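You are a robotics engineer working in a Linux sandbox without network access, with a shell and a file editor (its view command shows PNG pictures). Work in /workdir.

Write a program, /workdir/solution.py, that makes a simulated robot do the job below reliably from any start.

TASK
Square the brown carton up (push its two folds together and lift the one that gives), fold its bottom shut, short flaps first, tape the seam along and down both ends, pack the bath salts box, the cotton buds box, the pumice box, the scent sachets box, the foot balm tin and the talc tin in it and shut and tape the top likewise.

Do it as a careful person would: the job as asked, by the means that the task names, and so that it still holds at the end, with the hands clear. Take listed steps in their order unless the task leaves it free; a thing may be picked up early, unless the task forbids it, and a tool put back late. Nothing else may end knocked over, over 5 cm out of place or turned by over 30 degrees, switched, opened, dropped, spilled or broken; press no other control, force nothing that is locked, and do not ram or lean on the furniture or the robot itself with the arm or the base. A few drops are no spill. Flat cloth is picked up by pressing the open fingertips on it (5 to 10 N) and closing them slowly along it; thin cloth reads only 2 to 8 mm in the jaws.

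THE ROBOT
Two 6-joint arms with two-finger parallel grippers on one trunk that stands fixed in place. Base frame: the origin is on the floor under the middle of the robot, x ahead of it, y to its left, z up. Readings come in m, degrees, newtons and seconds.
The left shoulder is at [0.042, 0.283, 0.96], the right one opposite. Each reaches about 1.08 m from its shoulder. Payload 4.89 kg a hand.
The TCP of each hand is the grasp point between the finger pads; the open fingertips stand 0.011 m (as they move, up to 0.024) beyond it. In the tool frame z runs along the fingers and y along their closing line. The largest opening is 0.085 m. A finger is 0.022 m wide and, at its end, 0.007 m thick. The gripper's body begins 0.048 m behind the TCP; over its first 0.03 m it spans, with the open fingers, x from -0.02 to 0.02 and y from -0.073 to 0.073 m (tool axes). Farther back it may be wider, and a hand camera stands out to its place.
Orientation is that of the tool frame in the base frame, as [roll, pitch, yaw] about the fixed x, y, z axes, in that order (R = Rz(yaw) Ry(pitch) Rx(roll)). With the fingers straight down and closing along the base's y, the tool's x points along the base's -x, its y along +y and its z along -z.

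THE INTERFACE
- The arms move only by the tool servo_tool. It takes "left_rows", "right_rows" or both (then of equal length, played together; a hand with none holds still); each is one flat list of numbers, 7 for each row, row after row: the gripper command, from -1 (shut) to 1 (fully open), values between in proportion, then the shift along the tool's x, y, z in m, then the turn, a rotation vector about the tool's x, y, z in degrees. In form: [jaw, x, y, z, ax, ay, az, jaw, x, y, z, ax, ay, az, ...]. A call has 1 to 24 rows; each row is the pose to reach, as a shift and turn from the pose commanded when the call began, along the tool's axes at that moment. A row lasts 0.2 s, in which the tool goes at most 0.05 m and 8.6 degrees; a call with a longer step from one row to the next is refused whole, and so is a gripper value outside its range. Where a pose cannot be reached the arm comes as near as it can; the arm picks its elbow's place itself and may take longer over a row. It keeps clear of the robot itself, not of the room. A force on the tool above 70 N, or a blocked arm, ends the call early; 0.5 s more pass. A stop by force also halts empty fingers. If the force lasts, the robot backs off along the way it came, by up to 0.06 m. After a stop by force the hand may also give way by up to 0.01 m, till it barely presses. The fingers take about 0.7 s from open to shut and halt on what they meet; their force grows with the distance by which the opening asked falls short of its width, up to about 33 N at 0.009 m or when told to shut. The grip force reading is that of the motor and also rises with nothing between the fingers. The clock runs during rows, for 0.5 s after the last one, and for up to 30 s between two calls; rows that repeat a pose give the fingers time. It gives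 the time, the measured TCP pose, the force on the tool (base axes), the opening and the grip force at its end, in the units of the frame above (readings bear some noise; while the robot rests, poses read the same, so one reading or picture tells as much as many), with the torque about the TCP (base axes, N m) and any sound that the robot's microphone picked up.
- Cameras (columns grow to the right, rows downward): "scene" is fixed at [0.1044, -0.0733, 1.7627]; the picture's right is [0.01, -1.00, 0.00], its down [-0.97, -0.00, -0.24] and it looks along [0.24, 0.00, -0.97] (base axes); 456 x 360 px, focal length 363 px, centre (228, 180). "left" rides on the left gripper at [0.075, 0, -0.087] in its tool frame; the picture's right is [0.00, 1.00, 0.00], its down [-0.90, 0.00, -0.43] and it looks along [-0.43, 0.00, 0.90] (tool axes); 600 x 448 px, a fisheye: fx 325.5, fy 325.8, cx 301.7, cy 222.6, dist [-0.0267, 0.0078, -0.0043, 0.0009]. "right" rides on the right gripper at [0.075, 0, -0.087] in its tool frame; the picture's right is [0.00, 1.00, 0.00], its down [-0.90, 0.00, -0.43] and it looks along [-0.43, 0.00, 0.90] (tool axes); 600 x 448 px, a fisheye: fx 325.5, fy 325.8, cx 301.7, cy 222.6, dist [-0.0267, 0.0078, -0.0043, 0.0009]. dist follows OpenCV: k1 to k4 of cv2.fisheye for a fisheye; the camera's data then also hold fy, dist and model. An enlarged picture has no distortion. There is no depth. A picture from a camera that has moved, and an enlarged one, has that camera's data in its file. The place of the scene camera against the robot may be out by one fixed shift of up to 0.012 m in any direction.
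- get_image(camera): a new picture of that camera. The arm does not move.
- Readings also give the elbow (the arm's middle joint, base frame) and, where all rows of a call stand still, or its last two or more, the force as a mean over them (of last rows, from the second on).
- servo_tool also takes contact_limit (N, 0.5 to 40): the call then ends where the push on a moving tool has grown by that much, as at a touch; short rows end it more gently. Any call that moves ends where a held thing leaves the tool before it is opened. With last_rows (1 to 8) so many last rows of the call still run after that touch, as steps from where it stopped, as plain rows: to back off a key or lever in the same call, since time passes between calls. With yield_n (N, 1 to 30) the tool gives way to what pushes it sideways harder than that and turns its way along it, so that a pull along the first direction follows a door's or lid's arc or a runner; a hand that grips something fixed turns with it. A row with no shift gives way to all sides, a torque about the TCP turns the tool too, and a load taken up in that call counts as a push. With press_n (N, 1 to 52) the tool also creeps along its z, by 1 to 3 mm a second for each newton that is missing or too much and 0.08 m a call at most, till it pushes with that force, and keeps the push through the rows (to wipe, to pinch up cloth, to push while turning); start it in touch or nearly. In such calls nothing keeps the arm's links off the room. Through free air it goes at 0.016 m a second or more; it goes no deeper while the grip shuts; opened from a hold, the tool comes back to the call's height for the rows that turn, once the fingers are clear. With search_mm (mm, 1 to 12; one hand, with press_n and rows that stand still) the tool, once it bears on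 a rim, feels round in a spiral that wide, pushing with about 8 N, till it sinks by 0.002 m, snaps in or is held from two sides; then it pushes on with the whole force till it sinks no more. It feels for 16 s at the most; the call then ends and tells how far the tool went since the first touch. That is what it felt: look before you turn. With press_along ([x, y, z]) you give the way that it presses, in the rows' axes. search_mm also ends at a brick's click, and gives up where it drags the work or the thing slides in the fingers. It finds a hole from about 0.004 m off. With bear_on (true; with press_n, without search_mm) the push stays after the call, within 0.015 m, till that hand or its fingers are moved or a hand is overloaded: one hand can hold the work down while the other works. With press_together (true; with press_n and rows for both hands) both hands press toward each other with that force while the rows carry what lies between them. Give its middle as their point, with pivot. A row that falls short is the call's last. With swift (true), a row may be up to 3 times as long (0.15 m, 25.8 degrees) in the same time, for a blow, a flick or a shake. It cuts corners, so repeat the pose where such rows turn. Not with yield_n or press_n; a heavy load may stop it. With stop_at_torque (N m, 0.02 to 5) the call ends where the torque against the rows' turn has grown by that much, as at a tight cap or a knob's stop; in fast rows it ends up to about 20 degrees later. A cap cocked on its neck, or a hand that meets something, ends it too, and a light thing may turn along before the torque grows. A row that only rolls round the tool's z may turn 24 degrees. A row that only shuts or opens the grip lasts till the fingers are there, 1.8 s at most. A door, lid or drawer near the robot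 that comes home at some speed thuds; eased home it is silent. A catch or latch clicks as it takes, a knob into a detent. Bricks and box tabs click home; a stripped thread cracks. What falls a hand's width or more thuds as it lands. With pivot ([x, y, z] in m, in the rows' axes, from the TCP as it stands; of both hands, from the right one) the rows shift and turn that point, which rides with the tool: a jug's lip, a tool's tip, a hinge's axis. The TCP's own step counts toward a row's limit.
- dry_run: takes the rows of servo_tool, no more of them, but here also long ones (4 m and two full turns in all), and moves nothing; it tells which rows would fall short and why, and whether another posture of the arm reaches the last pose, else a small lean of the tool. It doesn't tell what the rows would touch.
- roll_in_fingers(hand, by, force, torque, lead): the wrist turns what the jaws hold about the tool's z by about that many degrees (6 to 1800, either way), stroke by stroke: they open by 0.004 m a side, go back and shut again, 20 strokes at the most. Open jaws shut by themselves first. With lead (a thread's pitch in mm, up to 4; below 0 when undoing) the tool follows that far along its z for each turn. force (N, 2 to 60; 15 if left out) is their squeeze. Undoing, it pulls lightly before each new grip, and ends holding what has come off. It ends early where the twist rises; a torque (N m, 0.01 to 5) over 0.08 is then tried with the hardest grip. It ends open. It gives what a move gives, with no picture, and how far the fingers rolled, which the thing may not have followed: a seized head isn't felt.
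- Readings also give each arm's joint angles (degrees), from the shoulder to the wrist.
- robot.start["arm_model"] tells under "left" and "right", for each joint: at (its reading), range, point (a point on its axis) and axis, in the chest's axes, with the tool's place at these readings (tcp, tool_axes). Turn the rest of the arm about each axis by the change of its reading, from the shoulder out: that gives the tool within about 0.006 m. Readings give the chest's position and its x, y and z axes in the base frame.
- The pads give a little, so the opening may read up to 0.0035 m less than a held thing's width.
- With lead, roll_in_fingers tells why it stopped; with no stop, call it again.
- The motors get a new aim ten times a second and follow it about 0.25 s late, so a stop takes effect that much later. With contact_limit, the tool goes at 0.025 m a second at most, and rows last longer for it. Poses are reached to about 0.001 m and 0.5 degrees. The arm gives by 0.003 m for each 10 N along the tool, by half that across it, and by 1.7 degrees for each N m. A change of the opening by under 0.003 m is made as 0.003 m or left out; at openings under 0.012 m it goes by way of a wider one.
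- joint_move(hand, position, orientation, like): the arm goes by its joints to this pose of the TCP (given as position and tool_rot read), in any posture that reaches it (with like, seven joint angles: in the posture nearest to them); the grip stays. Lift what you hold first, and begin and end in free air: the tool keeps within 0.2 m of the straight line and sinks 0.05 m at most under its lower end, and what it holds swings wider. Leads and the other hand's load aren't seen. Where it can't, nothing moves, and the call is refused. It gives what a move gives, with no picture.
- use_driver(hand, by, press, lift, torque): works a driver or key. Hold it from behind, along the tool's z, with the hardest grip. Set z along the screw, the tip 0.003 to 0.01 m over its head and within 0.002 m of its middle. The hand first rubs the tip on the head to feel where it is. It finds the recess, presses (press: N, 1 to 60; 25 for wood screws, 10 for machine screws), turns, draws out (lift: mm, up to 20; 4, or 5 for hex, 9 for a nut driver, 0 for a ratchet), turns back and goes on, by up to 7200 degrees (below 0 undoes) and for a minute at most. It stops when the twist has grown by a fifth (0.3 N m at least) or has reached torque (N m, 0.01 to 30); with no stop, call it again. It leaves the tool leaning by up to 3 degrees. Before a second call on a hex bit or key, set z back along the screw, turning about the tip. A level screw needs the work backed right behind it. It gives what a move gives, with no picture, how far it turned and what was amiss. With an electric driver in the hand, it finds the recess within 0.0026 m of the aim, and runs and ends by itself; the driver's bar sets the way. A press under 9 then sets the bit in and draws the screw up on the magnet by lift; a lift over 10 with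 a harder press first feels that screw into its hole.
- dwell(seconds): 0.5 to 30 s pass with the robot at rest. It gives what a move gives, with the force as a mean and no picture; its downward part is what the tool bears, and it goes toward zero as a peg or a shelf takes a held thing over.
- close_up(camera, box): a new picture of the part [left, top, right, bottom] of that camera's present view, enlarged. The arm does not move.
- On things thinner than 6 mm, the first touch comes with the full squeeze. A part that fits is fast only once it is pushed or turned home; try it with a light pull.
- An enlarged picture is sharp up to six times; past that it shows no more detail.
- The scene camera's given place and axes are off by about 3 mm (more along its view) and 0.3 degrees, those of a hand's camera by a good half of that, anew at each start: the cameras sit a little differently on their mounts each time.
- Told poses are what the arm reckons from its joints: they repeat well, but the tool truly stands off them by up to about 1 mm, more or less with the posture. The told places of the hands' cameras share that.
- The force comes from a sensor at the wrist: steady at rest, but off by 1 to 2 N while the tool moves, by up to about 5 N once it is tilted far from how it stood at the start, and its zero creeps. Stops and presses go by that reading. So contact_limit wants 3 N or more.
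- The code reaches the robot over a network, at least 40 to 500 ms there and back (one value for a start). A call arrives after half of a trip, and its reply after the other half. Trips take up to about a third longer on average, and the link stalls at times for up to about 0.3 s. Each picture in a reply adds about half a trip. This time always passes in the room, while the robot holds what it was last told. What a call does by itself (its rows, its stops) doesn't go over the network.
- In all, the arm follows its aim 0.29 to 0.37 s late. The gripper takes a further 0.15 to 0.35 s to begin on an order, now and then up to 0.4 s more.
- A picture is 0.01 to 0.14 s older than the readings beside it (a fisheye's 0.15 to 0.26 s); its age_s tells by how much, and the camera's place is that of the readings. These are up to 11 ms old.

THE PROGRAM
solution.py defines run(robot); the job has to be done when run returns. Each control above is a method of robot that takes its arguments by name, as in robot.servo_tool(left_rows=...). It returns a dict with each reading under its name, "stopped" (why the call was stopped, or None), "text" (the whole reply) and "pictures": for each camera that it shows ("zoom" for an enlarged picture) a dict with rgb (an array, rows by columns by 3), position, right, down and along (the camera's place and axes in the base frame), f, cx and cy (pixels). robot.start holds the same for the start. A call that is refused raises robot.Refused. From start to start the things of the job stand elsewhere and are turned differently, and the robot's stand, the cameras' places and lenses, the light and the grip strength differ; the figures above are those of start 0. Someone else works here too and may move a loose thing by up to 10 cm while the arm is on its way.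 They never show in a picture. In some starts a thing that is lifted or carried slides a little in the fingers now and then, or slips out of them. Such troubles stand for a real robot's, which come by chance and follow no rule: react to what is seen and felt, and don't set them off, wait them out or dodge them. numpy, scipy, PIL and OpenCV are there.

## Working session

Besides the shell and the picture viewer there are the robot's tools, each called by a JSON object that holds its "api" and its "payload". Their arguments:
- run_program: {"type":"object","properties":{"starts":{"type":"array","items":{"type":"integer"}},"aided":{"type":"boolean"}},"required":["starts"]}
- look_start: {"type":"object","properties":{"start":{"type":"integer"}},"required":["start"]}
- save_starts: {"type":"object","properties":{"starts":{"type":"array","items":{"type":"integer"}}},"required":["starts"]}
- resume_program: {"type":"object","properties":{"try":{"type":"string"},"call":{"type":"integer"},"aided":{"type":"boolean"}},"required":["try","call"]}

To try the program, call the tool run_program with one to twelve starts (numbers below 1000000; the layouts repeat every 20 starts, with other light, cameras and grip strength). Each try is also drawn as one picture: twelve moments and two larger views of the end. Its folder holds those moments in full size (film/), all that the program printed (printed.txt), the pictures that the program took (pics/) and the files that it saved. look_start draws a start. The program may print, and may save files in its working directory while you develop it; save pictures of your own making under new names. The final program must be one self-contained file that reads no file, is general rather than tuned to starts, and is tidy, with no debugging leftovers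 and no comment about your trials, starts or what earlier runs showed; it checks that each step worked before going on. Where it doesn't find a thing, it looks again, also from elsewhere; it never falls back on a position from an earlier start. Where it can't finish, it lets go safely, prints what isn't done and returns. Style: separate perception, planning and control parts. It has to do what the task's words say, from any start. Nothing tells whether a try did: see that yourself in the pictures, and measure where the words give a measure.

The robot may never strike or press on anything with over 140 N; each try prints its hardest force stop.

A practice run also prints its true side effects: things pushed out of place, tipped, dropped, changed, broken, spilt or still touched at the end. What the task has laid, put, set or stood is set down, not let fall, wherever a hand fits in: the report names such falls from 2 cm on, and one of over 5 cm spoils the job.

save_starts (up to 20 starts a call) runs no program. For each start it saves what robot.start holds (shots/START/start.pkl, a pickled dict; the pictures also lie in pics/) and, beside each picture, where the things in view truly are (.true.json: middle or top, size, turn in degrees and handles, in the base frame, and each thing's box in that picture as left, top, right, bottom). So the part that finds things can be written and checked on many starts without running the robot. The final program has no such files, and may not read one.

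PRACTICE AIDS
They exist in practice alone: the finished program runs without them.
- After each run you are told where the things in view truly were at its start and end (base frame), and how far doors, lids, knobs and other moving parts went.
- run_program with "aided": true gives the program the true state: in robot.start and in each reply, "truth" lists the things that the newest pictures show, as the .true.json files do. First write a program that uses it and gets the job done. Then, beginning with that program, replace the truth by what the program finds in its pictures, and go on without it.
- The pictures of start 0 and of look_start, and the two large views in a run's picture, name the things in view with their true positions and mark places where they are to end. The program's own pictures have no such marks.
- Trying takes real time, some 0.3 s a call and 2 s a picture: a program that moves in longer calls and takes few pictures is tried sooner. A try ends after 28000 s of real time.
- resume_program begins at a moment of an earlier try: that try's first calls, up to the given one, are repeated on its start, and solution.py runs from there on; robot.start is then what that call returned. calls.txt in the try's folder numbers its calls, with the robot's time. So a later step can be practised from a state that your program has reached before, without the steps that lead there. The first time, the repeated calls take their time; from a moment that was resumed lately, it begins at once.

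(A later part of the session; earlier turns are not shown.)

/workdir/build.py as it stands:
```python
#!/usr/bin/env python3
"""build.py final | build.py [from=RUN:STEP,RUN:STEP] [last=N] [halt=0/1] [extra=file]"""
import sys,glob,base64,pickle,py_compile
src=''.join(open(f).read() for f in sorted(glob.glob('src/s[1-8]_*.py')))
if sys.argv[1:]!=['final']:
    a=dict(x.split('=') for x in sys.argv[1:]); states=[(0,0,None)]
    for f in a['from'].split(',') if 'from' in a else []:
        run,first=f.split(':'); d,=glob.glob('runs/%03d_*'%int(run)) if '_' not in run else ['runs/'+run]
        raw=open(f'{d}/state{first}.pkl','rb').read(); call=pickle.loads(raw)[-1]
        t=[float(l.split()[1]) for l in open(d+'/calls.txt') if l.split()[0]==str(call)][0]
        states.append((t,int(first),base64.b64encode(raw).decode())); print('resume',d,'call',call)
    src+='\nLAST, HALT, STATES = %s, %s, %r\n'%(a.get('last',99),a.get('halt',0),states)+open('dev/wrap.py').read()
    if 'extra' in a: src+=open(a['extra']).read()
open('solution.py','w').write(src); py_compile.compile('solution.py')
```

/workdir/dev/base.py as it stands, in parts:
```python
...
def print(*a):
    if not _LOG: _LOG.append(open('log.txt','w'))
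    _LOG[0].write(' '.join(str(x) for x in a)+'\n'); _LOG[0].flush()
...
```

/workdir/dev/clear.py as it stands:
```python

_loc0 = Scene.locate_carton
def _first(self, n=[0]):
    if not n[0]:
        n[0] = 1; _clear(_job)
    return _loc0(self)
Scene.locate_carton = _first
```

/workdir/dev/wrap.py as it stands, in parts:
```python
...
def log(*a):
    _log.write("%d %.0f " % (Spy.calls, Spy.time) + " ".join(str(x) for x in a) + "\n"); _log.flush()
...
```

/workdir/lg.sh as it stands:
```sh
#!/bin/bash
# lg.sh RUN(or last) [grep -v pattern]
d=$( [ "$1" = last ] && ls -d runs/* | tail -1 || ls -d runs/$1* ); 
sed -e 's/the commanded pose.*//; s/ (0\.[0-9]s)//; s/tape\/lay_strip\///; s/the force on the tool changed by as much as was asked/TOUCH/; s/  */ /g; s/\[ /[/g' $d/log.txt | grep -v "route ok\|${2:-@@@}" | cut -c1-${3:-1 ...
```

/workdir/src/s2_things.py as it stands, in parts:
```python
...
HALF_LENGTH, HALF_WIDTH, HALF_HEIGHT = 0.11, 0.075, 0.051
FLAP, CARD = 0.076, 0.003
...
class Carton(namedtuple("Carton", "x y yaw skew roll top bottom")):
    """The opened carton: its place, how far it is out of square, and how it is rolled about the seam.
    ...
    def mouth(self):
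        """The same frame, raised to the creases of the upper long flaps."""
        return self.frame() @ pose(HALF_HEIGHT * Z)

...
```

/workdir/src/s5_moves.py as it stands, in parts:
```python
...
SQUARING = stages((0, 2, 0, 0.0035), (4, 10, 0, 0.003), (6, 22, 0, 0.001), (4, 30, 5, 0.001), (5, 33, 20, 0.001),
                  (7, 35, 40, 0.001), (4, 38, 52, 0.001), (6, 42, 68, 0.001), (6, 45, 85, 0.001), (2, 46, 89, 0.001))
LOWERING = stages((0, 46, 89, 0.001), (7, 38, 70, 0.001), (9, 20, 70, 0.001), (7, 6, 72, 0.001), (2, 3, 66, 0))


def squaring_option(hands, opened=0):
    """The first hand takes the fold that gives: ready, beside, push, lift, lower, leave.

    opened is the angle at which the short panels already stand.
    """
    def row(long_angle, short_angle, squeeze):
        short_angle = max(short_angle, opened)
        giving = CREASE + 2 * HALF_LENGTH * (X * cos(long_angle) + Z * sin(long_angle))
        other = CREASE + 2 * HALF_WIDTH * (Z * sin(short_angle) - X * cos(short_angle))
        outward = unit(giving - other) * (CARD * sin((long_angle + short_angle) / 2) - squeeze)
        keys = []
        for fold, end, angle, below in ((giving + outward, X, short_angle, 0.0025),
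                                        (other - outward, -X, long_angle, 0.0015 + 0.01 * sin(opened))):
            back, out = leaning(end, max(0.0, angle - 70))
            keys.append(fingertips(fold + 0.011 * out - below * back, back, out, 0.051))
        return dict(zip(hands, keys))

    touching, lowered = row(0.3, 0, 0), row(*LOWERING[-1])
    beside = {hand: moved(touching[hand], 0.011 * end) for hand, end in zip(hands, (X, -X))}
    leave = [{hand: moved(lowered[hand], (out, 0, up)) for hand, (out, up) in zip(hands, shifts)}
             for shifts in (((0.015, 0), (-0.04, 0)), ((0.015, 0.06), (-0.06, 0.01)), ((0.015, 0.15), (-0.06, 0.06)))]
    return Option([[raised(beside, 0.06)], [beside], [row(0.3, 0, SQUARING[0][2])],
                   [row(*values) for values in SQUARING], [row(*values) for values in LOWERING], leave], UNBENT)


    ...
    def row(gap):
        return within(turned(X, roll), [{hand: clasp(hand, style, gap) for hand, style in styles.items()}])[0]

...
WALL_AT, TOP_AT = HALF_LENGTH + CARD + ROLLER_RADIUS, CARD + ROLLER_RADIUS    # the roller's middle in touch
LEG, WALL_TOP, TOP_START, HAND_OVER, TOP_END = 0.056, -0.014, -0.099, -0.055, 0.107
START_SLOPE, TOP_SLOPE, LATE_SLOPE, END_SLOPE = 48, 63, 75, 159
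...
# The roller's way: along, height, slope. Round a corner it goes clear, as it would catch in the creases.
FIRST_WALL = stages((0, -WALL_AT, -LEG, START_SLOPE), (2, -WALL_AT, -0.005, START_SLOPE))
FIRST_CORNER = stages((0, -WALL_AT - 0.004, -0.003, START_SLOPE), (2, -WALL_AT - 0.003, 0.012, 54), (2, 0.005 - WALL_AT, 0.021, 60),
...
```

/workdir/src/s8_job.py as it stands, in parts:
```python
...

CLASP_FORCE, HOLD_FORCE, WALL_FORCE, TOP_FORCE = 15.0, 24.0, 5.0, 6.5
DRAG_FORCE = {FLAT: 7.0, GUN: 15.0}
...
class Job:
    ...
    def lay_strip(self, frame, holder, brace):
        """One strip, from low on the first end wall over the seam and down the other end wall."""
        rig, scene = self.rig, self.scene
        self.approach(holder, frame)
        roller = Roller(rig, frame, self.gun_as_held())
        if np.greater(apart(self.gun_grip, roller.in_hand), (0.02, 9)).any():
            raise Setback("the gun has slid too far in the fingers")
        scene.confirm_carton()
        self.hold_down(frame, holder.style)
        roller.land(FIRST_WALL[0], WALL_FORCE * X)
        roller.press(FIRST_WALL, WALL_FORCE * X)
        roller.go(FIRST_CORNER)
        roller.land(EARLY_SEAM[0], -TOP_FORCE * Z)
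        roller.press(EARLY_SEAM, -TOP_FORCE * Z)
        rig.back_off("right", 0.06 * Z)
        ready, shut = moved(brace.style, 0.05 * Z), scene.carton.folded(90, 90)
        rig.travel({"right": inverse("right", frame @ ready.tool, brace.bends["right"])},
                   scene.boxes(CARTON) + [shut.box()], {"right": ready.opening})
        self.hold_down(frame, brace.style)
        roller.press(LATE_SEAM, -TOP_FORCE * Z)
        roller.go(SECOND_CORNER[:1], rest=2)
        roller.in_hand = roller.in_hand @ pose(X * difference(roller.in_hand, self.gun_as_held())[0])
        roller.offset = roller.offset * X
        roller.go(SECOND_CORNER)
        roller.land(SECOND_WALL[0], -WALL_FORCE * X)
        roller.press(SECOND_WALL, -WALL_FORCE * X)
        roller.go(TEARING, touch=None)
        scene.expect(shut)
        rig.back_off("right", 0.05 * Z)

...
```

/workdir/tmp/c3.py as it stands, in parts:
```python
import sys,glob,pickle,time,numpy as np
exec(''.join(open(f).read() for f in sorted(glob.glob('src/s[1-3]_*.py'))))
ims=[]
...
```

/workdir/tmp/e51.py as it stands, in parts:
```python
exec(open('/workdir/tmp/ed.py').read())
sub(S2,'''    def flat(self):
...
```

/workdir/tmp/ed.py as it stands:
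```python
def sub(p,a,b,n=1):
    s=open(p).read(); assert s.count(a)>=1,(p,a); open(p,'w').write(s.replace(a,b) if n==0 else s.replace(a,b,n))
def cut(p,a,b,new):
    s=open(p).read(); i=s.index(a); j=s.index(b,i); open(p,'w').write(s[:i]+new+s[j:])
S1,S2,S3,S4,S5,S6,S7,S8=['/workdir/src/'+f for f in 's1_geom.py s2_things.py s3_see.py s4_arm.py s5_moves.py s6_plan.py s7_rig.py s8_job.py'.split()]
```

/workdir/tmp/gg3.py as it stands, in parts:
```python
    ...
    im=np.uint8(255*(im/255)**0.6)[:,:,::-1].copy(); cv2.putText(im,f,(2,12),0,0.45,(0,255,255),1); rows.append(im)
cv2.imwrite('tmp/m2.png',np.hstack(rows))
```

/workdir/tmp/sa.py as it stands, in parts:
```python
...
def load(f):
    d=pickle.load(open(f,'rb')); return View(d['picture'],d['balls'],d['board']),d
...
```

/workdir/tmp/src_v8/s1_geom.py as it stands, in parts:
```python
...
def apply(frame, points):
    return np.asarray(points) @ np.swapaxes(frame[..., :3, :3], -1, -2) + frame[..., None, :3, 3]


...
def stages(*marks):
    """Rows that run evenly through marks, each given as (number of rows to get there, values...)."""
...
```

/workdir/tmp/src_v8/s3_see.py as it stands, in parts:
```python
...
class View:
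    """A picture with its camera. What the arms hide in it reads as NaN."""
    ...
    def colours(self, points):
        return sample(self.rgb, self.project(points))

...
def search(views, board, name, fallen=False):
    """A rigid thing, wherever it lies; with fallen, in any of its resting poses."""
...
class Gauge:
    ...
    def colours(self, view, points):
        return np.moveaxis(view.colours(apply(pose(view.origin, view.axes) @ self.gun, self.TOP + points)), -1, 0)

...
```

```bash
cd /workdir && ./lg.sh 052_start46 "zzzz" 230 | sed -n 11,45p
```

```text
58 190 find_carton sup 0.85 merit 3.18 [683.3 141.4] yaw 226.8 skew 46.3 roll -90 [0 0] [0 0] moved [-34.3 -33.8] | c[682.5 140. 805.5] dir 46.6 kBf=0 ktf=0 kw=134 lBf=0 ltf=0 lw=46 rtf=-0 rw=46
61 206 turn/square_again/come_beside l z770 e0.5 F[0.2 0.5 0.5] T[-0.8 0.4 0.1] o51.3 g0 r z867 e0.4 F[0.5 -0.4 0. ] T[0.6 0.9 0. ] o51.3 g0
64 206 find_carton sup 0.83 merit 1.53 [683.2 140.6] yaw 226.3 skew 44.9 roll -90 [0 0] [0 0] moved [-0.1 -0.8] | c[682.5 140. 805.5] dir 46.6 c[683. 140.5 805.5] dir 46.9 kw=134 lBf=0 ltf=0 lw=46 rBf=-0 rtf=-0 rw=46
64 206 find_carton sup 0.84 merit 1.59 [682.9 140.8] yaw 226.3 skew 44.9 roll -90 [0 0] [0 0] moved [-0.4 -0.6] | c[682.5 140. 805.5] dir 46.6 c[683. 140.5 805.5] dir 46.9 kw=134 lBf=0 ltf=0 lw=46 rBf=-0 rtf=-0 rw=46
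65 211 turn/square_again/bend_up l z771 e0.7 F[1. 0.8 0.1] T[-0.7 1.1 -0.1] o51.3 g0 r z866 e0.5 F[-0.2 -0.4 0.4] T[0.3 -0.3 0.1] o51.3 g0
68 226 MSG stopped in row 11 (left hand): the force on the tool passed its limit at 76 N (the readings are from after the stop); 
68 226 turn/square_again/bend_up l z919 e0.0 F[2.6 1.2 8. ] T[0. 1.5 -0.3] o50.5 g2 r z904 e0.0 F[0.4 0.2 0.4] T[-0.2 0.4 -0.1] o51.3 g0
68 226 SETBACK <run_path>.Setback: stopped in row 11 (left hand): the force on the tool passed its limit at 76 N (the readings are from after the stop); 
69 229 get_clear/get_clear/back_off l z1016 e3.4 F[0.6 0.2 -0.6] T[0.1 0.7 0.1] o55.9 g0
70 233 get_clear/get_clear/back_off r z1004 e0.6 F[0.2 -0.3 0. ] T[0.5 0.3 0. ] o55.9 g0
73 236 find_carton sup 0.65 merit 1.90 [709.1 168.9] yaw 226.6 skew 15.7 roll -90 [0 0] [0 0] moved [7.9 8.4] | c[706. 165. 824.] dir 46.5 c[706. 164.5 824. ] dir 46.0 kBf=0 ktf=0 kw=106 lBf=0 lw=74 rBf=-0 rtf=-0 rw=74
73 236 find_carton sup 0.65 merit 1.92 [709.1 168.9] yaw 226.6 skew 15.7 roll -90 [0 0] [0 0] moved [25.8 27.5] | c[706. 165. 824.] dir 46.5 c[706. 164.5 824. ] dir 46.0 kBf=0 ktf=0 kw=106 lBf=0 lw=74 rBf=-0 rtf=-0 rw=74
73 236 plan_carry 87 [569.2 137.6] -136 roll -180 [[45, 28, 1, 1], [45, 38, 1, 1]] (5.8s)
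75 254 turn/carry/come_beside l z832 e0.6 F[3.4 0. -3.4] T[-4.1 2.6 -2.4] o54.8 g0 r z829 e0.5 F[-0.6 -0.8 -1.5] T[1.1 -2.2 0.7] o55.1 g0
78 254 find_carton sup 0.86 merit 2.82 [705.7 165.4] yaw 226.3 skew 15.3 roll -90 [0 0] [0 0] moved [-3.5 -3.4] | c[706. 165. 824.] dir 46.5 c[706. 164.5 824. ] dir 46.0 kBf=0 ktf=0 kw=106 lBf=0 ltf=0 lw=74 rBf=-0 rtf=-0 rw=74
78 254 find_carton sup 0.85 merit 2.82 [706.1 165.6] yaw 226.2 skew 15.4 roll -90 [0 0] [0 0] moved [-3.1 -3.3] | c[706. 165. 824.] dir 46.5 c[706. 164.5 824. ] dir 46.0 kBf=0 ktf=0 kw=106 lBf=0 ltf=0 lw=74 rBf=-0 rtf=-0 rw=74
79 259 turn/carry l z833 e3.0 F[8.6 6.3 -2.1] T[-3.5 2.1 -3.4] o55.1 g1 r z830 e2.3 F[-4. -6.6 0.2] T[1.6 -2.8 -0.5] o55.6 g1
80 260 turn/carry l z833 e4.5 F[12.2 10. -3.7] T[-2.8 1.7 -2.6] o55.1 g1 r z830 e3.4 F[-8. -10.7 1.6] T[1.4 -2.5 -0.5] o55.9 g3
81 266 turn/carry l z888 e3.9 F[10.1 3.9 2. ] T[3.8 -1.3 -3.8] o55.1 g1 r z886 e3.5 F[-6.9 -8.8 -1.2] T[1.7 -1.4 1.7] o55.6 g1
82 267 turn/carry l z884 e4.5 F[11.1 4.8 5.2] T[2.8 -1.7 -3.5] o55.6 g3 r z882 e3.5 F[-6.5 -9. 4.3] T[2.7 -2.4 1.5] o56.4 g4
83 269 MSG stopped in row 3 (right hand): the held thing left the tool; 
84 271 turn/carry l z883 e0.6 F[2.5 -3.5 1.5] T[3.3 -0.5 -2.1] o54.8 g0 r z880 e0.2 F[1.1 -1.5 -0.3] T[2.2 -1.3 1.1] o55.1 g0
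85 272 turn/carry l z933 e0.2 F[2.5 -3.2 1.4] T[3.3 -0.4 -1.9] o54.8 g0 r z930 e0.6 F[0.6 -1.4 -1. ] T[3. -1.8 0.3] o55.1 g0
89 282 find_carton sup 0.85 merit 4.40 [569.9 136.7] yaw -134.7 skew 1.6 roll -180 [0 0] [0 0] moved [0.6 -0.9] | c[570.5 136.5 874. ] dir 43.9 c[570.5 137. 874. ] dir 134.2 kBf=0 ktf=0 kw=90 fBf=0 lBf=0 ltf=0 lw=90 rBf=-0 rtf=-0 
89 282 find_carton sup 0.09 merit -1.23 [700.5 195.6] yaw 220.7 skew 1.6 roll -90 [0 0] [0 0] moved [-8.6 26.7] | c[570.5 136.5 874. ] dir 43.9 c[570.5 137. 874. ] dir 134.2 kBf=0 ktf=0 kw=90 fBf=0 lBf=0 ltf=0 lw=90 rBf=-0 rtf=-0 
89 282 === STEP 3
92 295 fold_short_flaps/come_beside l z1000 e0.3 F[2.3 -2.1 0.5] T[2.9 2. -0.9] o59.9 g0 r z1000 e0.3 F[0.3 -0.8 0.1] T[1.1 -0.3 0.3] o59.9 g0
95 295 find_carton sup 0.85 merit 4.01 [570.8 137.5] yaw -135.6 skew -0.9 roll -180 [0 0] [0 0] moved [0.9 0.7] | c[570.5 136.5 874. ] dir 43.9 c[570.5 137. 874. ] dir 134.2 kBf=0 kw=90 fBf=0 lBf=0 ltf=0 lw=90 rBf=-0 rw=90
95 295 find_carton sup 0.85 merit 4.01 [570.8 137.5] yaw -135.7 skew -0.9 roll -180 [0 0] [0 0] moved [0.9 0.8] | c[570.5 136.5 874. ] dir 43.9 c[570.5 137. 874. ] dir 134.2 kBf=0 kw=90 fBf=0 lBf=0 ltf=0 lw=90 rBf=-0 rw=90
97 308 fold_short_flaps l z898 e1.3 F[1.6 -2.7 2.7] T[2.5 2.9 -0.4] o59.9 g0 r z898 e1.4 F[1.3 0.2 3.2] T[0.6 -0.1 0.4] o60.5 g1
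98 311 fold_short_flaps l z1045 e0.7 F[1.9 -1.6 0. ] T[2.2 2. -0.8] o59.9 g0 r z1045 e1.0 F[0.3 -1.1 0. ] T[1.7 -0.2 0.4] o59.9 g0
101 314 find_carton sup 0.85 merit 3.47 [571.6 139.1] yaw -135.7 skew 0.0 roll -180 [0 0] [80 0] moved [1.7 2.4] | c[570.5 137.5 874. ] dir 44.6 c[570.5 137.5 874. ] dir 134.5 kBf=0 kw=90 fBf=0 lBf=74 lw=90 rBf=75 rtf=-0 rw=90
101 314 find_carton sup 0.73 merit 2.74 [571.1 138.8] yaw -135.7 skew 0.2 roll -180 [0 0] [0 0] moved [1.3 2.1] | c[570.5 137.5 874. ] dir 44.6 c[570.5 137.5 874. ] dir 134.5 kBf=0 kw=90 fBf=0 lBf=74 lw=90 rBf=75 rtf=-0 rw=90
101 314 === STEP 4
101 314 halted
```

```bash
cd /workdir && python3 - <<'E'
exec(open('/workdir/tmp/ed.py').read())
sub(S5,'''    touching, lowered = row(0.3, 0, 0), row(*LOWERING[-1])
''','''    lift, lower = (SQUARING, LOWERING) if opened < 15 else (RIGHTING, RELAXING)
    touching, lowered = row(0.3, 0, 0), row(*lower[-1])
''')
sub(S5,'''[row(*values) for values in SQUARING], [row(*values) for values in LOWERING], leave]''','''[row(*values) for values in lift], [row(*values) for values in lower], leave]''')
sub(S5,'''(7, 6, 72, 0.001), (2, 3, 66, 0))
''','''(7, 6, 72, 0.001), (2, 3, 66, 0))
# A half-opened carton gives too easily to be lifted by its fold, so it stays on the board.
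RIGHTING, RELAXING = stages((0, 0.3, 15, 0.002), (14, 0.3, 86, 0.002)), stages((0, 0.3, 86, 0.002), (4, 0.3, 66, 0))
''')
E
./build.py from=050_start46:2 last=2 extra=dev/clear.py
```

```text
resume runs/050_start46 call 35
```

{"api": "resume_program", "payload": {"try": "050_start46", "call": 42, "aided": true}}

```text
start 46: the program ran to its end; ended at 271 s after 52 calls; force stops 0; side effects: none; picture: runs/053_start46/film.png
truly, at the start (base frame, m): bath salts box middle [0.469, -0.231, 0.766], turned -136.0 degrees; brown carton inside top [0.672, 0.185, 0.826], turned -136.0 degrees; cotton buds box middle [0.528, -0.156, 0.764], turned 157.0 degrees; pumice box middle [0.409, -0.111, 0.762], turned 133.0 degrees; scent sachets box middle [0.477, -0.084, 0.763], turned -136.0 degrees; foot balm tin middle [0.301, -0.061, 0.763], turned -108.0 degrees; talc tin middle [0.43, 0.003, 0.767], turned 89.0 degrees; carton leaflet middle [0.776, -0.24, 0.873], turned -136.0 degrees; brown carton left bottom flap middle [0.669, 0.239, 0.756], turned to 0.0 degrees (shut 90.0, open 0.0); brown carton right top flap middle [0.628, -0.036, 0.752], turned to -0.0 degrees (shut 90.0, open 0.0); brown carton front bottom flap middle [0.641, 0.217, 0.75], turned to 0.0 degrees (shut 90.0, open 0.0); brown carton back top flap middle [0.656, -0.015, 0.759], turned to 0.0 degrees (shut 90.0, open 0.0); brown carton right wall middle [0.569, 0.025, 0.752], turned to 2.0 degrees (shut 90.0, open 0.0); brown carton left wall middle [0.728, 0.178, 0.756], turned to 2.0 degrees (shut 90.0, open 0.0); brown carton back wall middle [0.595, 0.049, 0.759], turned to 178.0 degrees (shut 90.0, open 0.0); red tape gun middle [0.899, 0.326, 0.777], turned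 -48.0 degrees
truly, at the end (base frame, m): brown carton middle [0.539, 0.169, 0.874], turned -136.0 degrees; bath salts box middle [0.469, -0.231, 0.766], turned -136.0 degrees; brown carton inside top [0.592, 0.114, 0.919], turned -136.0 degrees; cotton buds box middle [0.528, -0.156, 0.764], turned 157.0 degrees; pumice box middle [0.409, -0.111, 0.762], turned 133.0 degrees; scent sachets box middle [0.477, -0.084, 0.763], turned -136.0 degrees; foot balm tin middle [0.301, -0.061, 0.763], turned -108.0 degrees; talc tin middle [0.43, 0.003, 0.767], turned 89.0 degrees; brown carton left bottom flap middle [0.672, 0.192, 0.959], turned to 0.0 degrees (shut 90.0, open 0.0); brown carton right bottom flap middle [0.512, 0.036, 0.959], turned to -0.0 degrees (shut 90.0, open 0.0); brown carton back bottom flap middle [0.645, 0.059, 0.963], turned to 0.0 degrees (shut 90.0, open 0.0); brown carton left wall middle [0.672, 0.192, 0.874], turned to 89.6 degrees (shut 90.0, open 0.0); brown carton right wall middle [0.512, 0.036, 0.874], turned to 89.6 degrees (shut 90.0, open 0.0); brown carton front bottom flap middle [0.539, 0.169, 0.963], turned to 0.1 degrees (shut 90.0, open 0.0); brown carton back wall middle [0.645, 0.059, 0.874], turned to 90.4 degrees (shut 90.0, open 0.0); brown carton left top flap middle [0.672, 0.192, 0.79], turned to 0.0 degrees (shut 90.0, open 0.0)
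truly, parts that move: brown carton left bottom flap turns from 90 (shut) to 0 (open) degrees: 0 at the start, 0 to 0 on the way, 0 at the end; brown carton right top flap turns from 90 (shut) to 0 (open) degrees: -0 at the start, -0 to -0 on the way, -0 at the end; brown carton front bottom flap turns from 90 (shut) to 0 (open) degrees: 0 at the start, 0 to 0.1 on the way, 0.1 at the end; brown carton back top flap turns from 90 (shut) to 0 (open) degrees: 0 at the start, 0 to 0.3 on the way, 0.3 at the end; brown carton right wall turns from 90 (shut) to 0 (open) degrees: 2 at the start, 2 to 89.8 on the way, 89.6 at the end; brown carton left wall turns from 90 (shut) to 0 (open) degrees: 2 at the start, 2 to 89.9 on the way, 89.6 at the end; brown carton back wall turns from 90 (shut) to 0 (open) degrees: 178 at the start, 90.2 to 178 on the way, 90.4 at the end; brown carton left top flap turns from 90 (shut) to 0 (open) degrees: 0 at the start, 0 to 0 on the way, 0 at the end
```

```bash
cd /workdir && ./lg.sh 053_start46 "zzzz" 200 | sed -n 11,45p
```

```text
58 189 find_carton sup 0.86 merit 3.14 [683.4 139.3] yaw 226.9 skew 46.2 roll -90 [0 0] [0 0] moved [-34. -35.8] | c[683. 138. 805.5] dir 46.8 kBf=0 ktf=0 kw=134 lBf=0 ltf=0 lw=46 rBf=-0 rtf=-0 rw=46
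61 204 turn/square_again/come_beside l z770 e0.6 F[0.5 0.6 0. ] T[-0.9 0.8 0.4] o51.3 g0 r z867 e0.3 F[0.2 -0.4 0.6] T[0.6 0.3 0.2] o51.3 g0
64 204 find_carton sup 0.83 merit 1.56 [682.9 138.6] yaw 226.4 skew 44.9 roll -90 [0 0] [0 0] moved [-0.5 -0.7] | c[683. 138. 805.5] dir 46.8 c[683. 138.5 805.5] dir 46.9 kw=134 lBf=0 ltf=0 lw=46 rBf=
64 204 find_carton sup 0.84 merit 1.57 [682.8 138.6] yaw 226.5 skew 44.9 roll -90 [0 0] [0 0] moved [-0.5 -0.6] | c[683. 138. 805.5] dir 46.8 c[683. 138.5 805.5] dir 46.9 kw=134 lBf=0 ltf=0 lw=46 rBf=
65 209 turn/square_again/bend_up l z772 e0.8 F[0.6 1.1 -0.2] T[-1.2 0.6 0.1] o51.3 g0 r z866 e0.8 F[-0.1 -0.6 0.9] T[0.6 0. 0. ] o51.3 g0
66 214 turn/square_again/bend_up l z770 e0.7 F[0.7 0.3 -0.4] T[-0.3 0.7 0.1] o51.3 g0 r z901 e0.6 F[0.3 0. 0.3] T[-0.5 0.8 -0.1] o51.3 g0
67 218 turn/square_again/bend_up l z919 e1.0 F[0.2 0.3 -0.8] T[-0.2 0.1 0.1] o51.3 g0 r z961 e0.5 F[0.3 -0.5 -0.2] T[0.7 0.6 0.1] o51.3 g0
70 221 find_carton sup 0.65 merit 1.71 [685.7 141.3] yaw 226.8 skew 14.9 roll -90 [0 0] [0 0] moved [-15.5 -17.1] | c[682.5 137.5 824. ] dir 46.8 c[683. 137.5 824. ] dir 46.0 kBf=0 ktf=0 kw=106 lBf=0 
70 221 find_carton sup 0.65 merit 1.74 [685.8 141.2] yaw 226.8 skew 14.9 roll -90 [0 0] [0 0] moved [2.4 1.9] | c[682.5 137.5 824. ] dir 46.8 c[683. 137.5 824. ] dir 46.0 kBf=0 ktf=0 kw=106 lBf=0 lw=7
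70 221 plan_carry 88 [590.2 116.2] -136 roll -180 [[60, 48, -1, 1], [45, 38, 1, 1]] (8.3s)
73 244 turn/carry/come_beside l z826 e0.5 F[5.4 -1.7 -3.7] T[-4.6 2.7 -5.4] o55.1 g0 r z831 e0.9 F[0.1 -1.1 -1.6] T[1.3 -2. 0.8] o55.1 g0
76 244 find_carton sup 0.91 merit 3.18 [681.1 138.5] yaw 226.6 skew 14.7 roll -90 [0 0] [0 0] moved [-4.6 -2.8] | c[682.5 137.5 824. ] dir 46.8 c[683. 137.5 824. ] dir 46.0 kBf=0 ktf=0 kw=106 fBf=0 lB
76 244 find_carton sup 0.90 merit 3.15 [681.3 138.4] yaw 226.5 skew 14.7 roll -90 [0 0] [0 0] moved [-4.5 -2.9] | c[682.5 137.5 824. ] dir 46.8 c[683. 137.5 824. ] dir 46.0 kBf=0 ktf=0 kw=106 fBf=0 lB
77 249 turn/carry l z827 e3.0 F[9.5 3.3 -4.8] T[-4.2 2.5 -5.2] o55.6 g1 r z830 e2.0 F[-4.7 -6.2 -0.4] T[1.2 -2.4 0.1] o55.6 g1
78 251 turn/carry l z827 e4.8 F[12.7 7.3 -5.1] T[-4.6 2.2 -4.4] o55.6 g2 r z830 e3.1 F[-8.1 -10.1 -1.3] T[1.3 -3.1 0. ] o55.6 g1
79 252 turn/carry l z827 e5.6 F[13.1 7.5 -4.9] T[-4.3 2.3 -4.6] o55.6 g1 r z830 e3.7 F[-8.7 -10.9 -1.1] T[1.3 -2.5 0.2] o55.6 g1
80 257 turn/carry l z886 e5.1 F[15.2 7. 0.5] T[4.6 1.5 -6.2] o55.9 g3 r z886 e3.8 F[-10.6 -12.1 -0.5] T[1.4 -2.4 2.8] o55.6 g2
81 259 turn/carry l z880 e5.9 F[14.5 6.6 2.6] T[3.8 0.5 -4.8] o55.9 g2 r z883 e4.1 F[-7.9 -9.5 5.3] T[3.3 -2.7 2.2] o56.4 g4
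82 261 MSG stopped in row 3 (right hand): the held thing left the tool; 
83 263 turn/carry l z879 e0.3 F[4. -4.3 0.6] T[4.1 1.5 -4.8] o55.1 g0 r z880 e0.4 F[0.9 -1.5 -0.3] T[2.2 -1.4 0.8] o55.1 g0
84 264 turn/carry l z928 e0.2 F[4.5 -3.8 0. ] T[3.4 2.8 -4.4] o55.1 g0 r z930 e0.9 F[0.9 -1.9 -1.4] T[3.9 -1.7 0.8] o55.1 g0
87 270 find_carton sup 0.87 merit 5.10 [592.1 113. ] yaw -135.3 skew 1.9 roll -180 [0 0] [0 0] moved [1.9 -3.1] | c[592. 114. 874.] dir 44.3 c[592. 114. 874.] dir 133.9 kBf=0 kw=90 fBf=0 lBf=0 ltf=0 l
87 270 find_carton sup 0.20 merit -0.70 [729.8 177.9] yaw 224.3 skew 31.5 roll -90 [0 0] [0 0] moved [44.1 36.6] | c[592. 114. 874.] dir 44.3 c[592. 114. 874.] dir 133.9 kBf=0 kw=90 fBf=0 lBf=0 ltf=0 
87 270 === STEP 3
87 270 halted
```

```bash
cd /workdir && cat > tmp/ends.py <<'E'
import sys,glob,pickle,numpy as np,cv2
exec(''.join(open(f).read() for f in sorted(glob.glob('src/s[1-3]_*.py'))))
# unfolded view (end wall | seam | end wall) of each taped face, from the pictures of the tape check
rows=[]
for d in sorted(glob.glob('runs/%s_start*'%sys.argv[1])):
    vs=[(int(f[-8:-4]),pickle.load(open(f,'rb'))) for f in sorted(glob.glob(d+'/v*.pkl'))]
    groups={}
    for n,v in vs:
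        if 'taped' in v['who']: groups.setdefault(len(v['packed'])>0,[]).append(v)
    tiles=[]
    for top in (False,True):
        g=groups.get(top,[])[-2:]; tile=np.zeros((110,420,3),np.uint8)
        if g:
            c=Carton(*g[0]['carton']); m=c.mouth()
            s,y=np.meshgrid(np.linspace(-.21,.21,420),np.linspace(-.055,.055,110))
            e=HALF_LENGTH+CARD; P=np.stack([np.clip(s,-e,e),y,CARD-np.maximum(np.abs(s)-e,0)],-1)
            for v in g:
                view=View(v['picture']); side=np.sign((view.origin-m[:3,3])@m[:3,0])
                col=np.nan_to_num(view.colours(apply(m,P))); k=(s*side>=0); tile[k]=np.clip(col[k],0,255)[:,::-1]
        cv2.putText(tile,d[-8:].split('t')[-1]+(' top' if top else ' bottom'),(3,12),0,0.4,(255,255,255),1); tiles.append(tile)
    rows.append(np.hstack(tiles))
while len(rows)%2: rows.append(0*rows[0])
cv2.imwrite('tmp/m2.png',np.vstack([np.hstack(rows[i:i+2]) for i in range(0,len(rows),2)]))
E
python3 tmp/ends.py 050
```

```text
(no output)
```

View /workdir/tmp/m2.png

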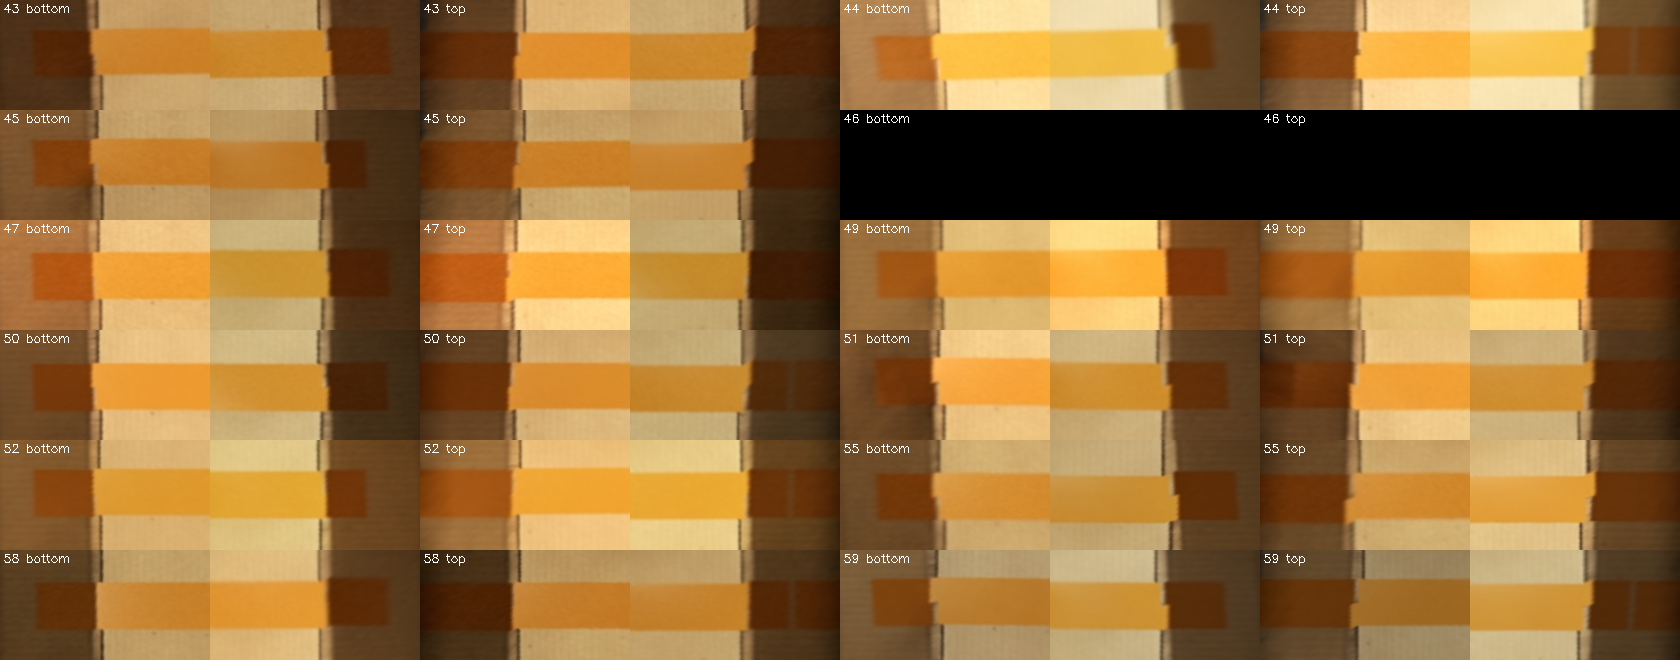

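```bash
cd /workdir && for s in 44 45 52 43 58; do echo "== $s"; grep -n "lay_strip/hold_down bear" runs/050_start$s/log.txt | head -1 | cut -d: -f1 | { read n; sed -n "$((n+1)),$((n+9))p" runs/050_start$s/log.txt | cut -c1-150; }; grep gauge runs/050_start$s/log.txt | head -2 | cut -c1-60; done
```

```text
== 44
110 293 tape/lay_strip/land/go l z982 e0.8 F[-1.6  1.1 -5.1] T[-1.4  0.3  0.3] o21.9 g34
111 294 tape/lay_strip/press/go l z986 e1.1 F[-1.8  0.4 -5.1] T[-1.7  0.2  1.1] o21.9 g34
112 296 tape/lay_strip/press/go l z986 e1.5 F[-3.6 -1.8 -4.9] T[-4.1  1.9  0. ] o21.9 g33
113 298 tape/lay_strip/press/go l z987 e2.4 F[-4.4 -2.6 -4.6] T[-4.9  3.  -0.3] o21.9 g34
114 300 tape/lay_strip/press/go l z1012 e1.9 F[-3.6 -1.5 -5.7] T[-4.9  2.9  0.1] o21.9 g34
115 302 tape/lay_strip/press/go l z1012 e2.5 F[-5.7 -3.9 -4.1] T[-5.7  4.7  0.4] o21.9 g34
116 304 tape/lay_strip/press/go l z1037 e1.7 F[-5.  -2.4 -5.8] T[-6.2  4.1  0.2] o21.9 g34
117 309 tape/lay_strip/go l z1094 e0.9 F[-2.   0.6 -4.9] T[-1.1  0.   1.2] o21.9 g34
118 310 tape/lay_strip/land/go l z1094 e1.3 F[-1.9  0.9 -4.7] T[-0.8  0.2  0.5] o21.9 g34
98 262 gauge du -0.0 dw -0.0 
104 282 gauge du -1.0 dw 1.5 
== 45
108 282 tape/lay_strip/land/go l z983 e1.0 F[ 2.5  0.8 -5.6] T[-2.6 -0.6 -2.1] o22.1 g36
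109 284 tape/lay_strip/press/go l z987 e1.9 F[ 1.  -3.5 -5.4] T[-6.6  0.7 -1.9] o22.1 g36
110 287 tape/lay_strip/press/go l z1012 e1.6 F[ 1.5 -1.8 -6.2] T[-6.   0.8 -2.6] o22.1 g36
111 289 tape/lay_strip/press/go l z1012 e2.8 F[ 0.7 -4.2 -5.1] T[-7.4  1.3 -2.9] o22.1 g35
112 291 tape/lay_strip/press/go l z1037 e1.9 F[ 1.4 -3.4 -6.5] T[-8.1  1.6 -2.6] o22.1 g36
113 296 tape/lay_strip/go l z1095 e1.0 F[ 2.2  0.6 -5.1] T[-1.5 -0.4 -1.9] o22.1 g36
114 298 tape/lay_strip/land/go l z1094 e1.5 F[ 2.7  0.3 -5.1] T[-1.5 -0.3 -1.8] o22.1 g36
115 300 tape/lay_strip/press/go l z1086 e1.3 F[ 2.6  0.  -0.5] T[ 2.8 -2.3 -2.5] o22.1 g36
116 301 tape/lay_strip/press/go l z1085 e2.0 F[2.5 0.  1.3] T[ 4.5 -2.9 -2.7] o22.1 g36
96 249 gauge du -0.0 dw -0.0 
102 272 gauge du -0.3 dw -3.7 
== 52
132 414 tape/lay_strip/land/go l z984 e1.0 F[ 2.   1.  -8.5] T[-3.6 -5.8 -2.3] o22.1 g38
133 416 tape/lay_strip/press/go l z987 e1.6 F[ 0.9 -1.2 -8.1] T[-5.8 -4.6 -2.6] o22.1 g39
134 418 tape/lay_strip/press/go l z988 e2.2 F[ 0.1 -4.  -8.1] T[-8.5 -4.5 -2.7] o22.1 g39
135 420 tape/lay_strip/press/go l z1014 e1.9 F[ 0.9 -1.9 -9.4] T[-8.4 -4.6 -3.6] o22.1 g39
136 422 tape/lay_strip/press/go l z1014 e3.1 F[-0.2 -4.5 -8.2] T[-9.6 -4.2 -3.8] o22.1 g39
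137 425 tape/lay_strip/press/go l z1039 e2.0 F[ 0.4 -2.2 -9.4] T[-9.1 -4.2 -4.1] o22.1 g39
138 427 tape/lay_strip/press/go l z1039 e2.6 F[ 0.1 -4.5 -8.6] T[-10.7  -3.9  -4.3] o22.3 g39
139 432 tape/lay_strip/go l z1096 e0.8 F[ 1.9  0.9 -8.3] T[-2.6 -5.7 -2. ] o22.1 g39
140 434 tape/lay_strip/land/go l z1095 e0.8 F[ 2.   1.1 -8.3] T[-2.6 -5.7 -2.3] o22.1 g38
120 373 gauge du -0.0 dw -0.0 
126 400 gauge du -0.2 dw -3.5 
== 43
111 292 tape/lay_strip/land/go l z982 e0.8 F[ 0.9 -0.4 -2.8] T[-1.2  2.4  0. ] o22.1 g31
112 294 tape/lay_strip/press/go l z987 e1.1 F[ 0.  -2.4 -2.8] T[-3.4  3.6  0.2] o22.1 g31
113 296 tape/lay_strip/press/go l z986 e1.4 F[-0.4 -4.4 -2.2] T[-5.6  4.3 -1.5] o22.1 g31
114 298 tape/lay_strip/press/go l z1012 e1.2 F[-0.7 -4.5 -2.1] T[-5.7  4.3 -1.5] o22.1 g31
115 301 tape/lay_strip/press/go l z1038 e0.8 F[-0.9 -4.1 -3. ] T[-6.2  4.4 -0.7] o22.1 g31
116 306 tape/lay_strip/go l z1095 e0.8 F[ 1.1  0.  -2.5] T[-0.3  2.5 -0.7] o22.1 g31
117 307 tape/lay_strip/land/go l z1094 e0.3 F[ 0.9  0.2 -2.3] T[-0.2  2.7 -0.9] o22.1 g31
118 309 tape/lay_strip/press/go l z1087 e1.8 F[ 0.6 -0.5  4.6] T[ 5.6 -0.7 -0.9] o22.1 g30
119 312 tape/lay_strip/press/go l z1086 e1.0 F[ 1.2 -0.9  4.4] T[ 5.8 -1.2 -0.9] o22.1 g31
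98 258 gauge du -0.0 dw -0.0 
105 281 gauge du -0.2 dw -7.3 
== 58
114 298 tape/lay_strip/land/go l z983 e0.1 F[-2.7 -2.6 -8.2] T[-4.9 -4.9  4.6] o22.0 g32
115 300 tape/lay_strip/press/go l z987 e1.7 F[-5.4 -5.5 -8.3] T[-9.3 -2.5  2.4] o22.0 g33
116 303 tape/lay_strip/press/go l z1012 e1.2 F[-4.1 -5.4 -9.4] T[-9.4 -2.2  2.8] o22.0 g33
117 304 tape/lay_strip/press/go l z1012 e2.5 F[-6.  -6.9 -8. ] T[-9.8 -1.3  3.2] o22.0 g33
118 307 tape/lay_strip/press/go l z1038 e1.5 F[-5.4 -5.7 -9.3] T[-10.   -1.2   3. ] o22.0 g33
119 312 tape/lay_strip/go l z1095 e0.6 F[-2.9 -1.8 -8.1] T[-4.1 -5.1  3.6] o22.0 g33
120 313 tape/lay_strip/land/go l z1094 e0.9 F[-2.4 -2.1 -8.4] T[-4.5 -5.6  3.4] o22.0 g33
121 315 tape/lay_strip/press/go l z1086 e1.5 F[-2.5 -2.  -2.4] T[-0.1 -9.6  2.9] o22.0 g33
122 317 tape/lay_strip/press/go l z1086 e1.2 F[-1.7 -2.5 -3.9] T[-1.2 -9.3  2.9] o22.0 g33
103 269 gauge du -0.0 dw -0.0 
108 288 gauge du -0.6 dw -5.6 
```

```bash
cd /workdir && cat > tmp/w1.py <<'E'
import re,sys,glob,numpy as np
def vec(l,k): return np.array([float(x) for x in re.search(k+r'\[([^\]]*)\]',l)[1].split()])
for d in sorted(glob.glob('runs/%s_start*'%sys.argv[1])):
    L=open(d+'/log.txt').read().split('\n'); lands=[i for i,l in enumerate(L) if 'lay_strip/land/go' in l]
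    for i in lands[int(sys.argv[2])::3]:
        f0,t0=vec(L[i],' F'),vec(L[i],' T'); s=''; j=i+1
        while 'press/go' in L[j]:
            f=vec(L[j],' F')-f0; t=vec(L[j],' T')-t0
            s+=' | z%s n%.1f t%.1f T%.2f%s'%(re.search(r'z(\d+)',L[j])[1][-2:],np.hypot(*f[:2]),f[2],np.linalg.norm(t)/10,'' if float(re.search(r' o([\d.]+)',L[j])[1])<22.5 else '!'); j+=1
        print(d[-2:],s)
E
python3 tmp/w1.py 050 0
```

```text
43  | z87 n2.2 t0.0 T0.25 | z86 n4.2 t0.6 T0.50 | z12 n4.4 t0.7 T0.51 | z38 n4.1 t-0.2 T0.54
43  | z15 n3.0 t0.0 T0.38 | z15 n5.0 t0.5 T0.55
44  | z86 n0.7 t0.0 T0.09 | z86 n3.5 t0.2 T0.32 | z87 n4.6 t0.5 T0.45 | z12 n3.3 t-0.6 T0.44 | z12 n6.5 t1.0 T0.62 | z37 n4.9 t-0.7 T0.61
44  | z14 n0.2 t-0.3 T0.03 | z15 n3.7 t0.4 T0.36 | z15 n4.6 t0.4 T0.48 | z40 n3.3 t-0.6 T0.46
45  | z87 n4.6 t0.2 T0.42 | z12 n2.8 t-0.6 T0.37 | z12 n5.3 t0.5 T0.52 | z37 n4.3 t-0.9 T0.59
45  | z16 n7.3 t0.5 T0.77 | z15 n4.0 t-0.7 T0.58
47  | z87 n5.7 t0.2 T0.67 | z12 n4.0 t-0.5 T0.77 | z38 n4.5 t-0.8 T0.73
47  | z14 n6.7 t-0.1 T0.67
49  | z87 n4.7 t-1.2 T0.54 | z13 n2.9 t-0.8 T0.58 | z13 n4.7 t0.1 T0.75 | z38 n3.4 t-2.2 T0.72 | z39 n5.7 t-1.3 T0.82
49  | z16 n4.9 t0.0 T0.61
50  | z87 n2.3 t-0.5 T0.38 | z87 n6.3 t0.5 T0.68 | z13 n3.8 t-1.0 T0.65 | z38 n4.0 t-0.7 T0.64
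50  | z15 n3.9 t0.1 T0.46
51  | z87 n2.5 t0.3 T0.34 | z86 n4.7 t0.8 T0.52 | z12 n4.2 t-0.6 T0.66 | z38 n3.7 t-0.6 T0.58 | z38 n4.3 t-0.5 T0.65
51  | z16 n5.5 t-0.2 T0.57
52  | z87 n2.5 t0.4 T0.25 | z88 n5.3 t0.4 T0.51 | z14 n3.1 t-0.9 T0.51 | z14 n5.9 t0.3 T0.64 | z39 n3.6 t-0.9 T0.60 | z39 n5.8 t-0.1 T0.76
52  | z15 n4.7 t0.6 T0.50 | z40 n3.6 t-0.6 T0.49
55  | z87 n0.2 t-0.1 T0.03 | z88 n0.1 t0.5 T0.09 | z88 n4.4 t1.2 T0.40 | z13 n3.4 t-0.2 T0.45 | z13 n4.5 t0.4 T0.49 | z39 n3.1 t0.6 T0.44 | z38 n5.9 t1.5 T0.65
55  | z15 n2.3 t-1.2 T0.40
58  | z87 n4.0 t-0.1 T0.55 | z12 n3.1 t-1.2 T0.55 | z12 n5.4 t0.2 T0.62 | z38 n4.1 t-1.1 T0.65
58  | z15 n1.9 t0.2 T0.17 | z16 n4.4 t-0.5 T0.44 | z41 n3.6 t-0.2 T0.42
59  | z86 n3.2 t0.0 T0.29 | z86 n4.7 t-0.2 T0.48 | z12 n4.0 t-0.8 T0.49 | z38 n3.7 t-0.8 T0.47 | z38 n4.1 t-0.3 T0.45
59  | z16 n3.3 t0.1 T0.33 | z16 n4.2 t0.7 T0.46 | z41 n3.0 t-0.8 T0.46
```

```bash
cd /workdir && python3 - <<'E'
exec(open('/workdir/tmp/ed.py').read())
sub(S5,'''FIRST_WALL = stages((0, -WALL_AT, -LEG, START_SLOPE), (2, -WALL_AT, -0.005, START_SLOPE))''','''FIRST_WALL = [(-WALL_AT, height, START_SLOPE) for height in (-LEG - 0.003, 0.005 - LEG, -0.028, -0.005)]''')
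sub(S8,'''CLASP_FORCE, HOLD_FORCE, WALL_FORCE, TOP_FORCE = 15.0, 24.0, 5.0, 6.5''','''CLASP_FORCE, HOLD_FORCE, START_FORCE, TOP_FORCE, END_FORCE = 15.0, 24.0, 5.5, 6.5, 5.0''')
sub(S8,"FIRST_WALL[0], WALL_FORCE","FIRST_WALL[0], START_FORCE"); sub(S8,"FIRST_WALL, WALL_FORCE","FIRST_WALL, START_FORCE")
sub(S8,"-WALL_FORCE","-END_FORCE",0)
E
grep -n "_FORCE" src/*.py | cut -c1-140; awk '$1>=160 && $1<=184' runs/050_start47/log.txt | cut -c1-220
```

```text
src/s8_job.py:165:CLASP_FORCE, HOLD_FORCE, START_FORCE, TOP_FORCE, END_FORCE = 15.0, 24.0, 5.5, 6.5, 5.0
src/s8_job.py:166:DRAG_FORCE = {FLAT: 7.0, GUN: 15.0}
src/s8_job.py:419:        rig.bear(hand, DRAG_FORCE[name] + free[2])
src/s8_job.py:455:            missing = CLASP_FORCE - self.squeeze(free)
src/s8_job.py:498:        rig.bear(keeper, HOLD_FORCE + free[2])
src/s8_job.py:576:        self.rig.bear("right", HOLD_FORCE + free[2])
src/s8_job.py:587:        roller.land(FIRST_WALL[0], START_FORCE * X)
src/s8_job.py:588:        roller.press(FIRST_WALL, START_FORCE * X)
src/s8_job.py:590:        roller.land(EARLY_SEAM[0], -TOP_FORCE * Z)
src/s8_job.py:591:        roller.press(EARLY_SEAM, -TOP_FORCE * Z)
src/s8_job.py:597:        roller.press(LATE_SEAM, -TOP_FORCE * Z)
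src/s8_job.py:602:        roller.land(SECOND_WALL[0], -END_FORCE * X)
src/s8_job.py:603:        roller.press(SECOND_WALL, -END_FORCE * X)
162 442   route ok crossing ['left'] [-0.1 -0.2  0.2 -0.5  0.2 -0.6 -0.5 -0.1  0.4  0.1 -0.2 -0.6]
163 443 tape/empty_hands/put_gun_down l z835 e1.0 F[ 0.1 -1.1 -4.1] T[0.4 2.6 0.2] o22.0 g32
164 448 tape/empty_hands/put_gun_down l z781 e0.9 F[-0.2 -0.1 -2.9] T[-0.5  0.4  0.5] o22.0 g33
165 449   MSG stopped in row 5 (left hand): the force on the tool changed by as much as was asked; the commanded pose now lies on the row's line, as far along as the tool got
165 449 tape/empty_hands/put_gun_down/put_down l z776 e0.0 F[ 1.  -0.9 -2.4] T[1.3 1.1 0.1] o22.0 g33
166 452 empty_hands/put_gun_down/put_down/let_go/grip l z776 e0.2 F[ 0.  -0.6 -0.8] T[ 1.   0.  -0.1] o55.6 g0
167 453 tape/empty_hands/put_gun_down/put_down l z846 e1.3 F[ 0.9 -0.6 -0.7] T[ 1.   1.4 -0.2] o55.6 g0
168 458   joints [ -5.8  42.2  31.   56.6  62.1 -12.7  -2.4   9.9  99.7 122.3  45.4  28.3]
168 458   route OFF crossing [] [-0.   2.5 -4.9 -3.3  0.1 -0.   0.1 -0.1  0.1  0.4  0.1  0.2]
169 459   joints [ -5.8  42.2  31.   56.6  62.1 -12.7  -2.4   9.9  99.7 122.3  45.4  28.3]
169 459   route OFF crossing [] [-0.   2.5 -4.9 -3.3  0.1 -0.   0.1 -0.1  0.1  0.4  0.1  0.2]
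170 461   joints [ -5.8  42.2  31.   56.6  62.1 -12.7  -2.4   9.9  99.7 122.3  45.4  28.3]
170 461   route OFF crossing [] [-0.   2.5 -4.9 -3.3  0.1 -0.   0.1 -0.1  0.1  0.4  0.1  0.2]
171 462   joints [ -5.8  42.2  31.   56.6  62.1 -12.7  -2.4   9.9  99.7 122.3  45.4  28.3]
171 462   route OFF crossing [] [-0.   2.5 -4.9 -3.3  0.1 -0.   0.1 -0.1  0.1  0.4  0.1  0.2]
172 464   joints [ -5.8  42.2  31.   56.6  62.1 -12.7  -2.4   9.9  99.7 122.3  45.4  28.3]
172 464   route OFF crossing [] [-0.   2.5 -4.9 -3.3  0.1 -0.   0.1 -0.1  0.1  0.4  0.1  0.2]
172 464 SETBACK <run_path>.Setback: the arms do not follow their route ['tape', 'locate_carton', 'look', 'travel']
175 465 find_carton sup 0.86 merit 3.81 [714.5  80.8] yaw -133.9 skew 0.0 roll -180 [0 0] [90 90] moved [ 0.2 -2.8] |   (0.1s)
175 465 find_carton sup 0.79 merit 3.66 [714.   80.8] yaw -133.7 skew 0.0 roll -180 [0 0] [85 48] moved [-0.3 -2.8] |   (0.0s)
178 468 find_carton sup 0.83 merit 3.43 [714.3  81. ] yaw -133.7 skew 0.0 roll -180 [0 0] [90 90] moved [-0.2  0.1] |   (0.1s)
182 476 tape_seen [1.0, 1.0, 1.0] (0.0s)
182 476 === STEP 6
```

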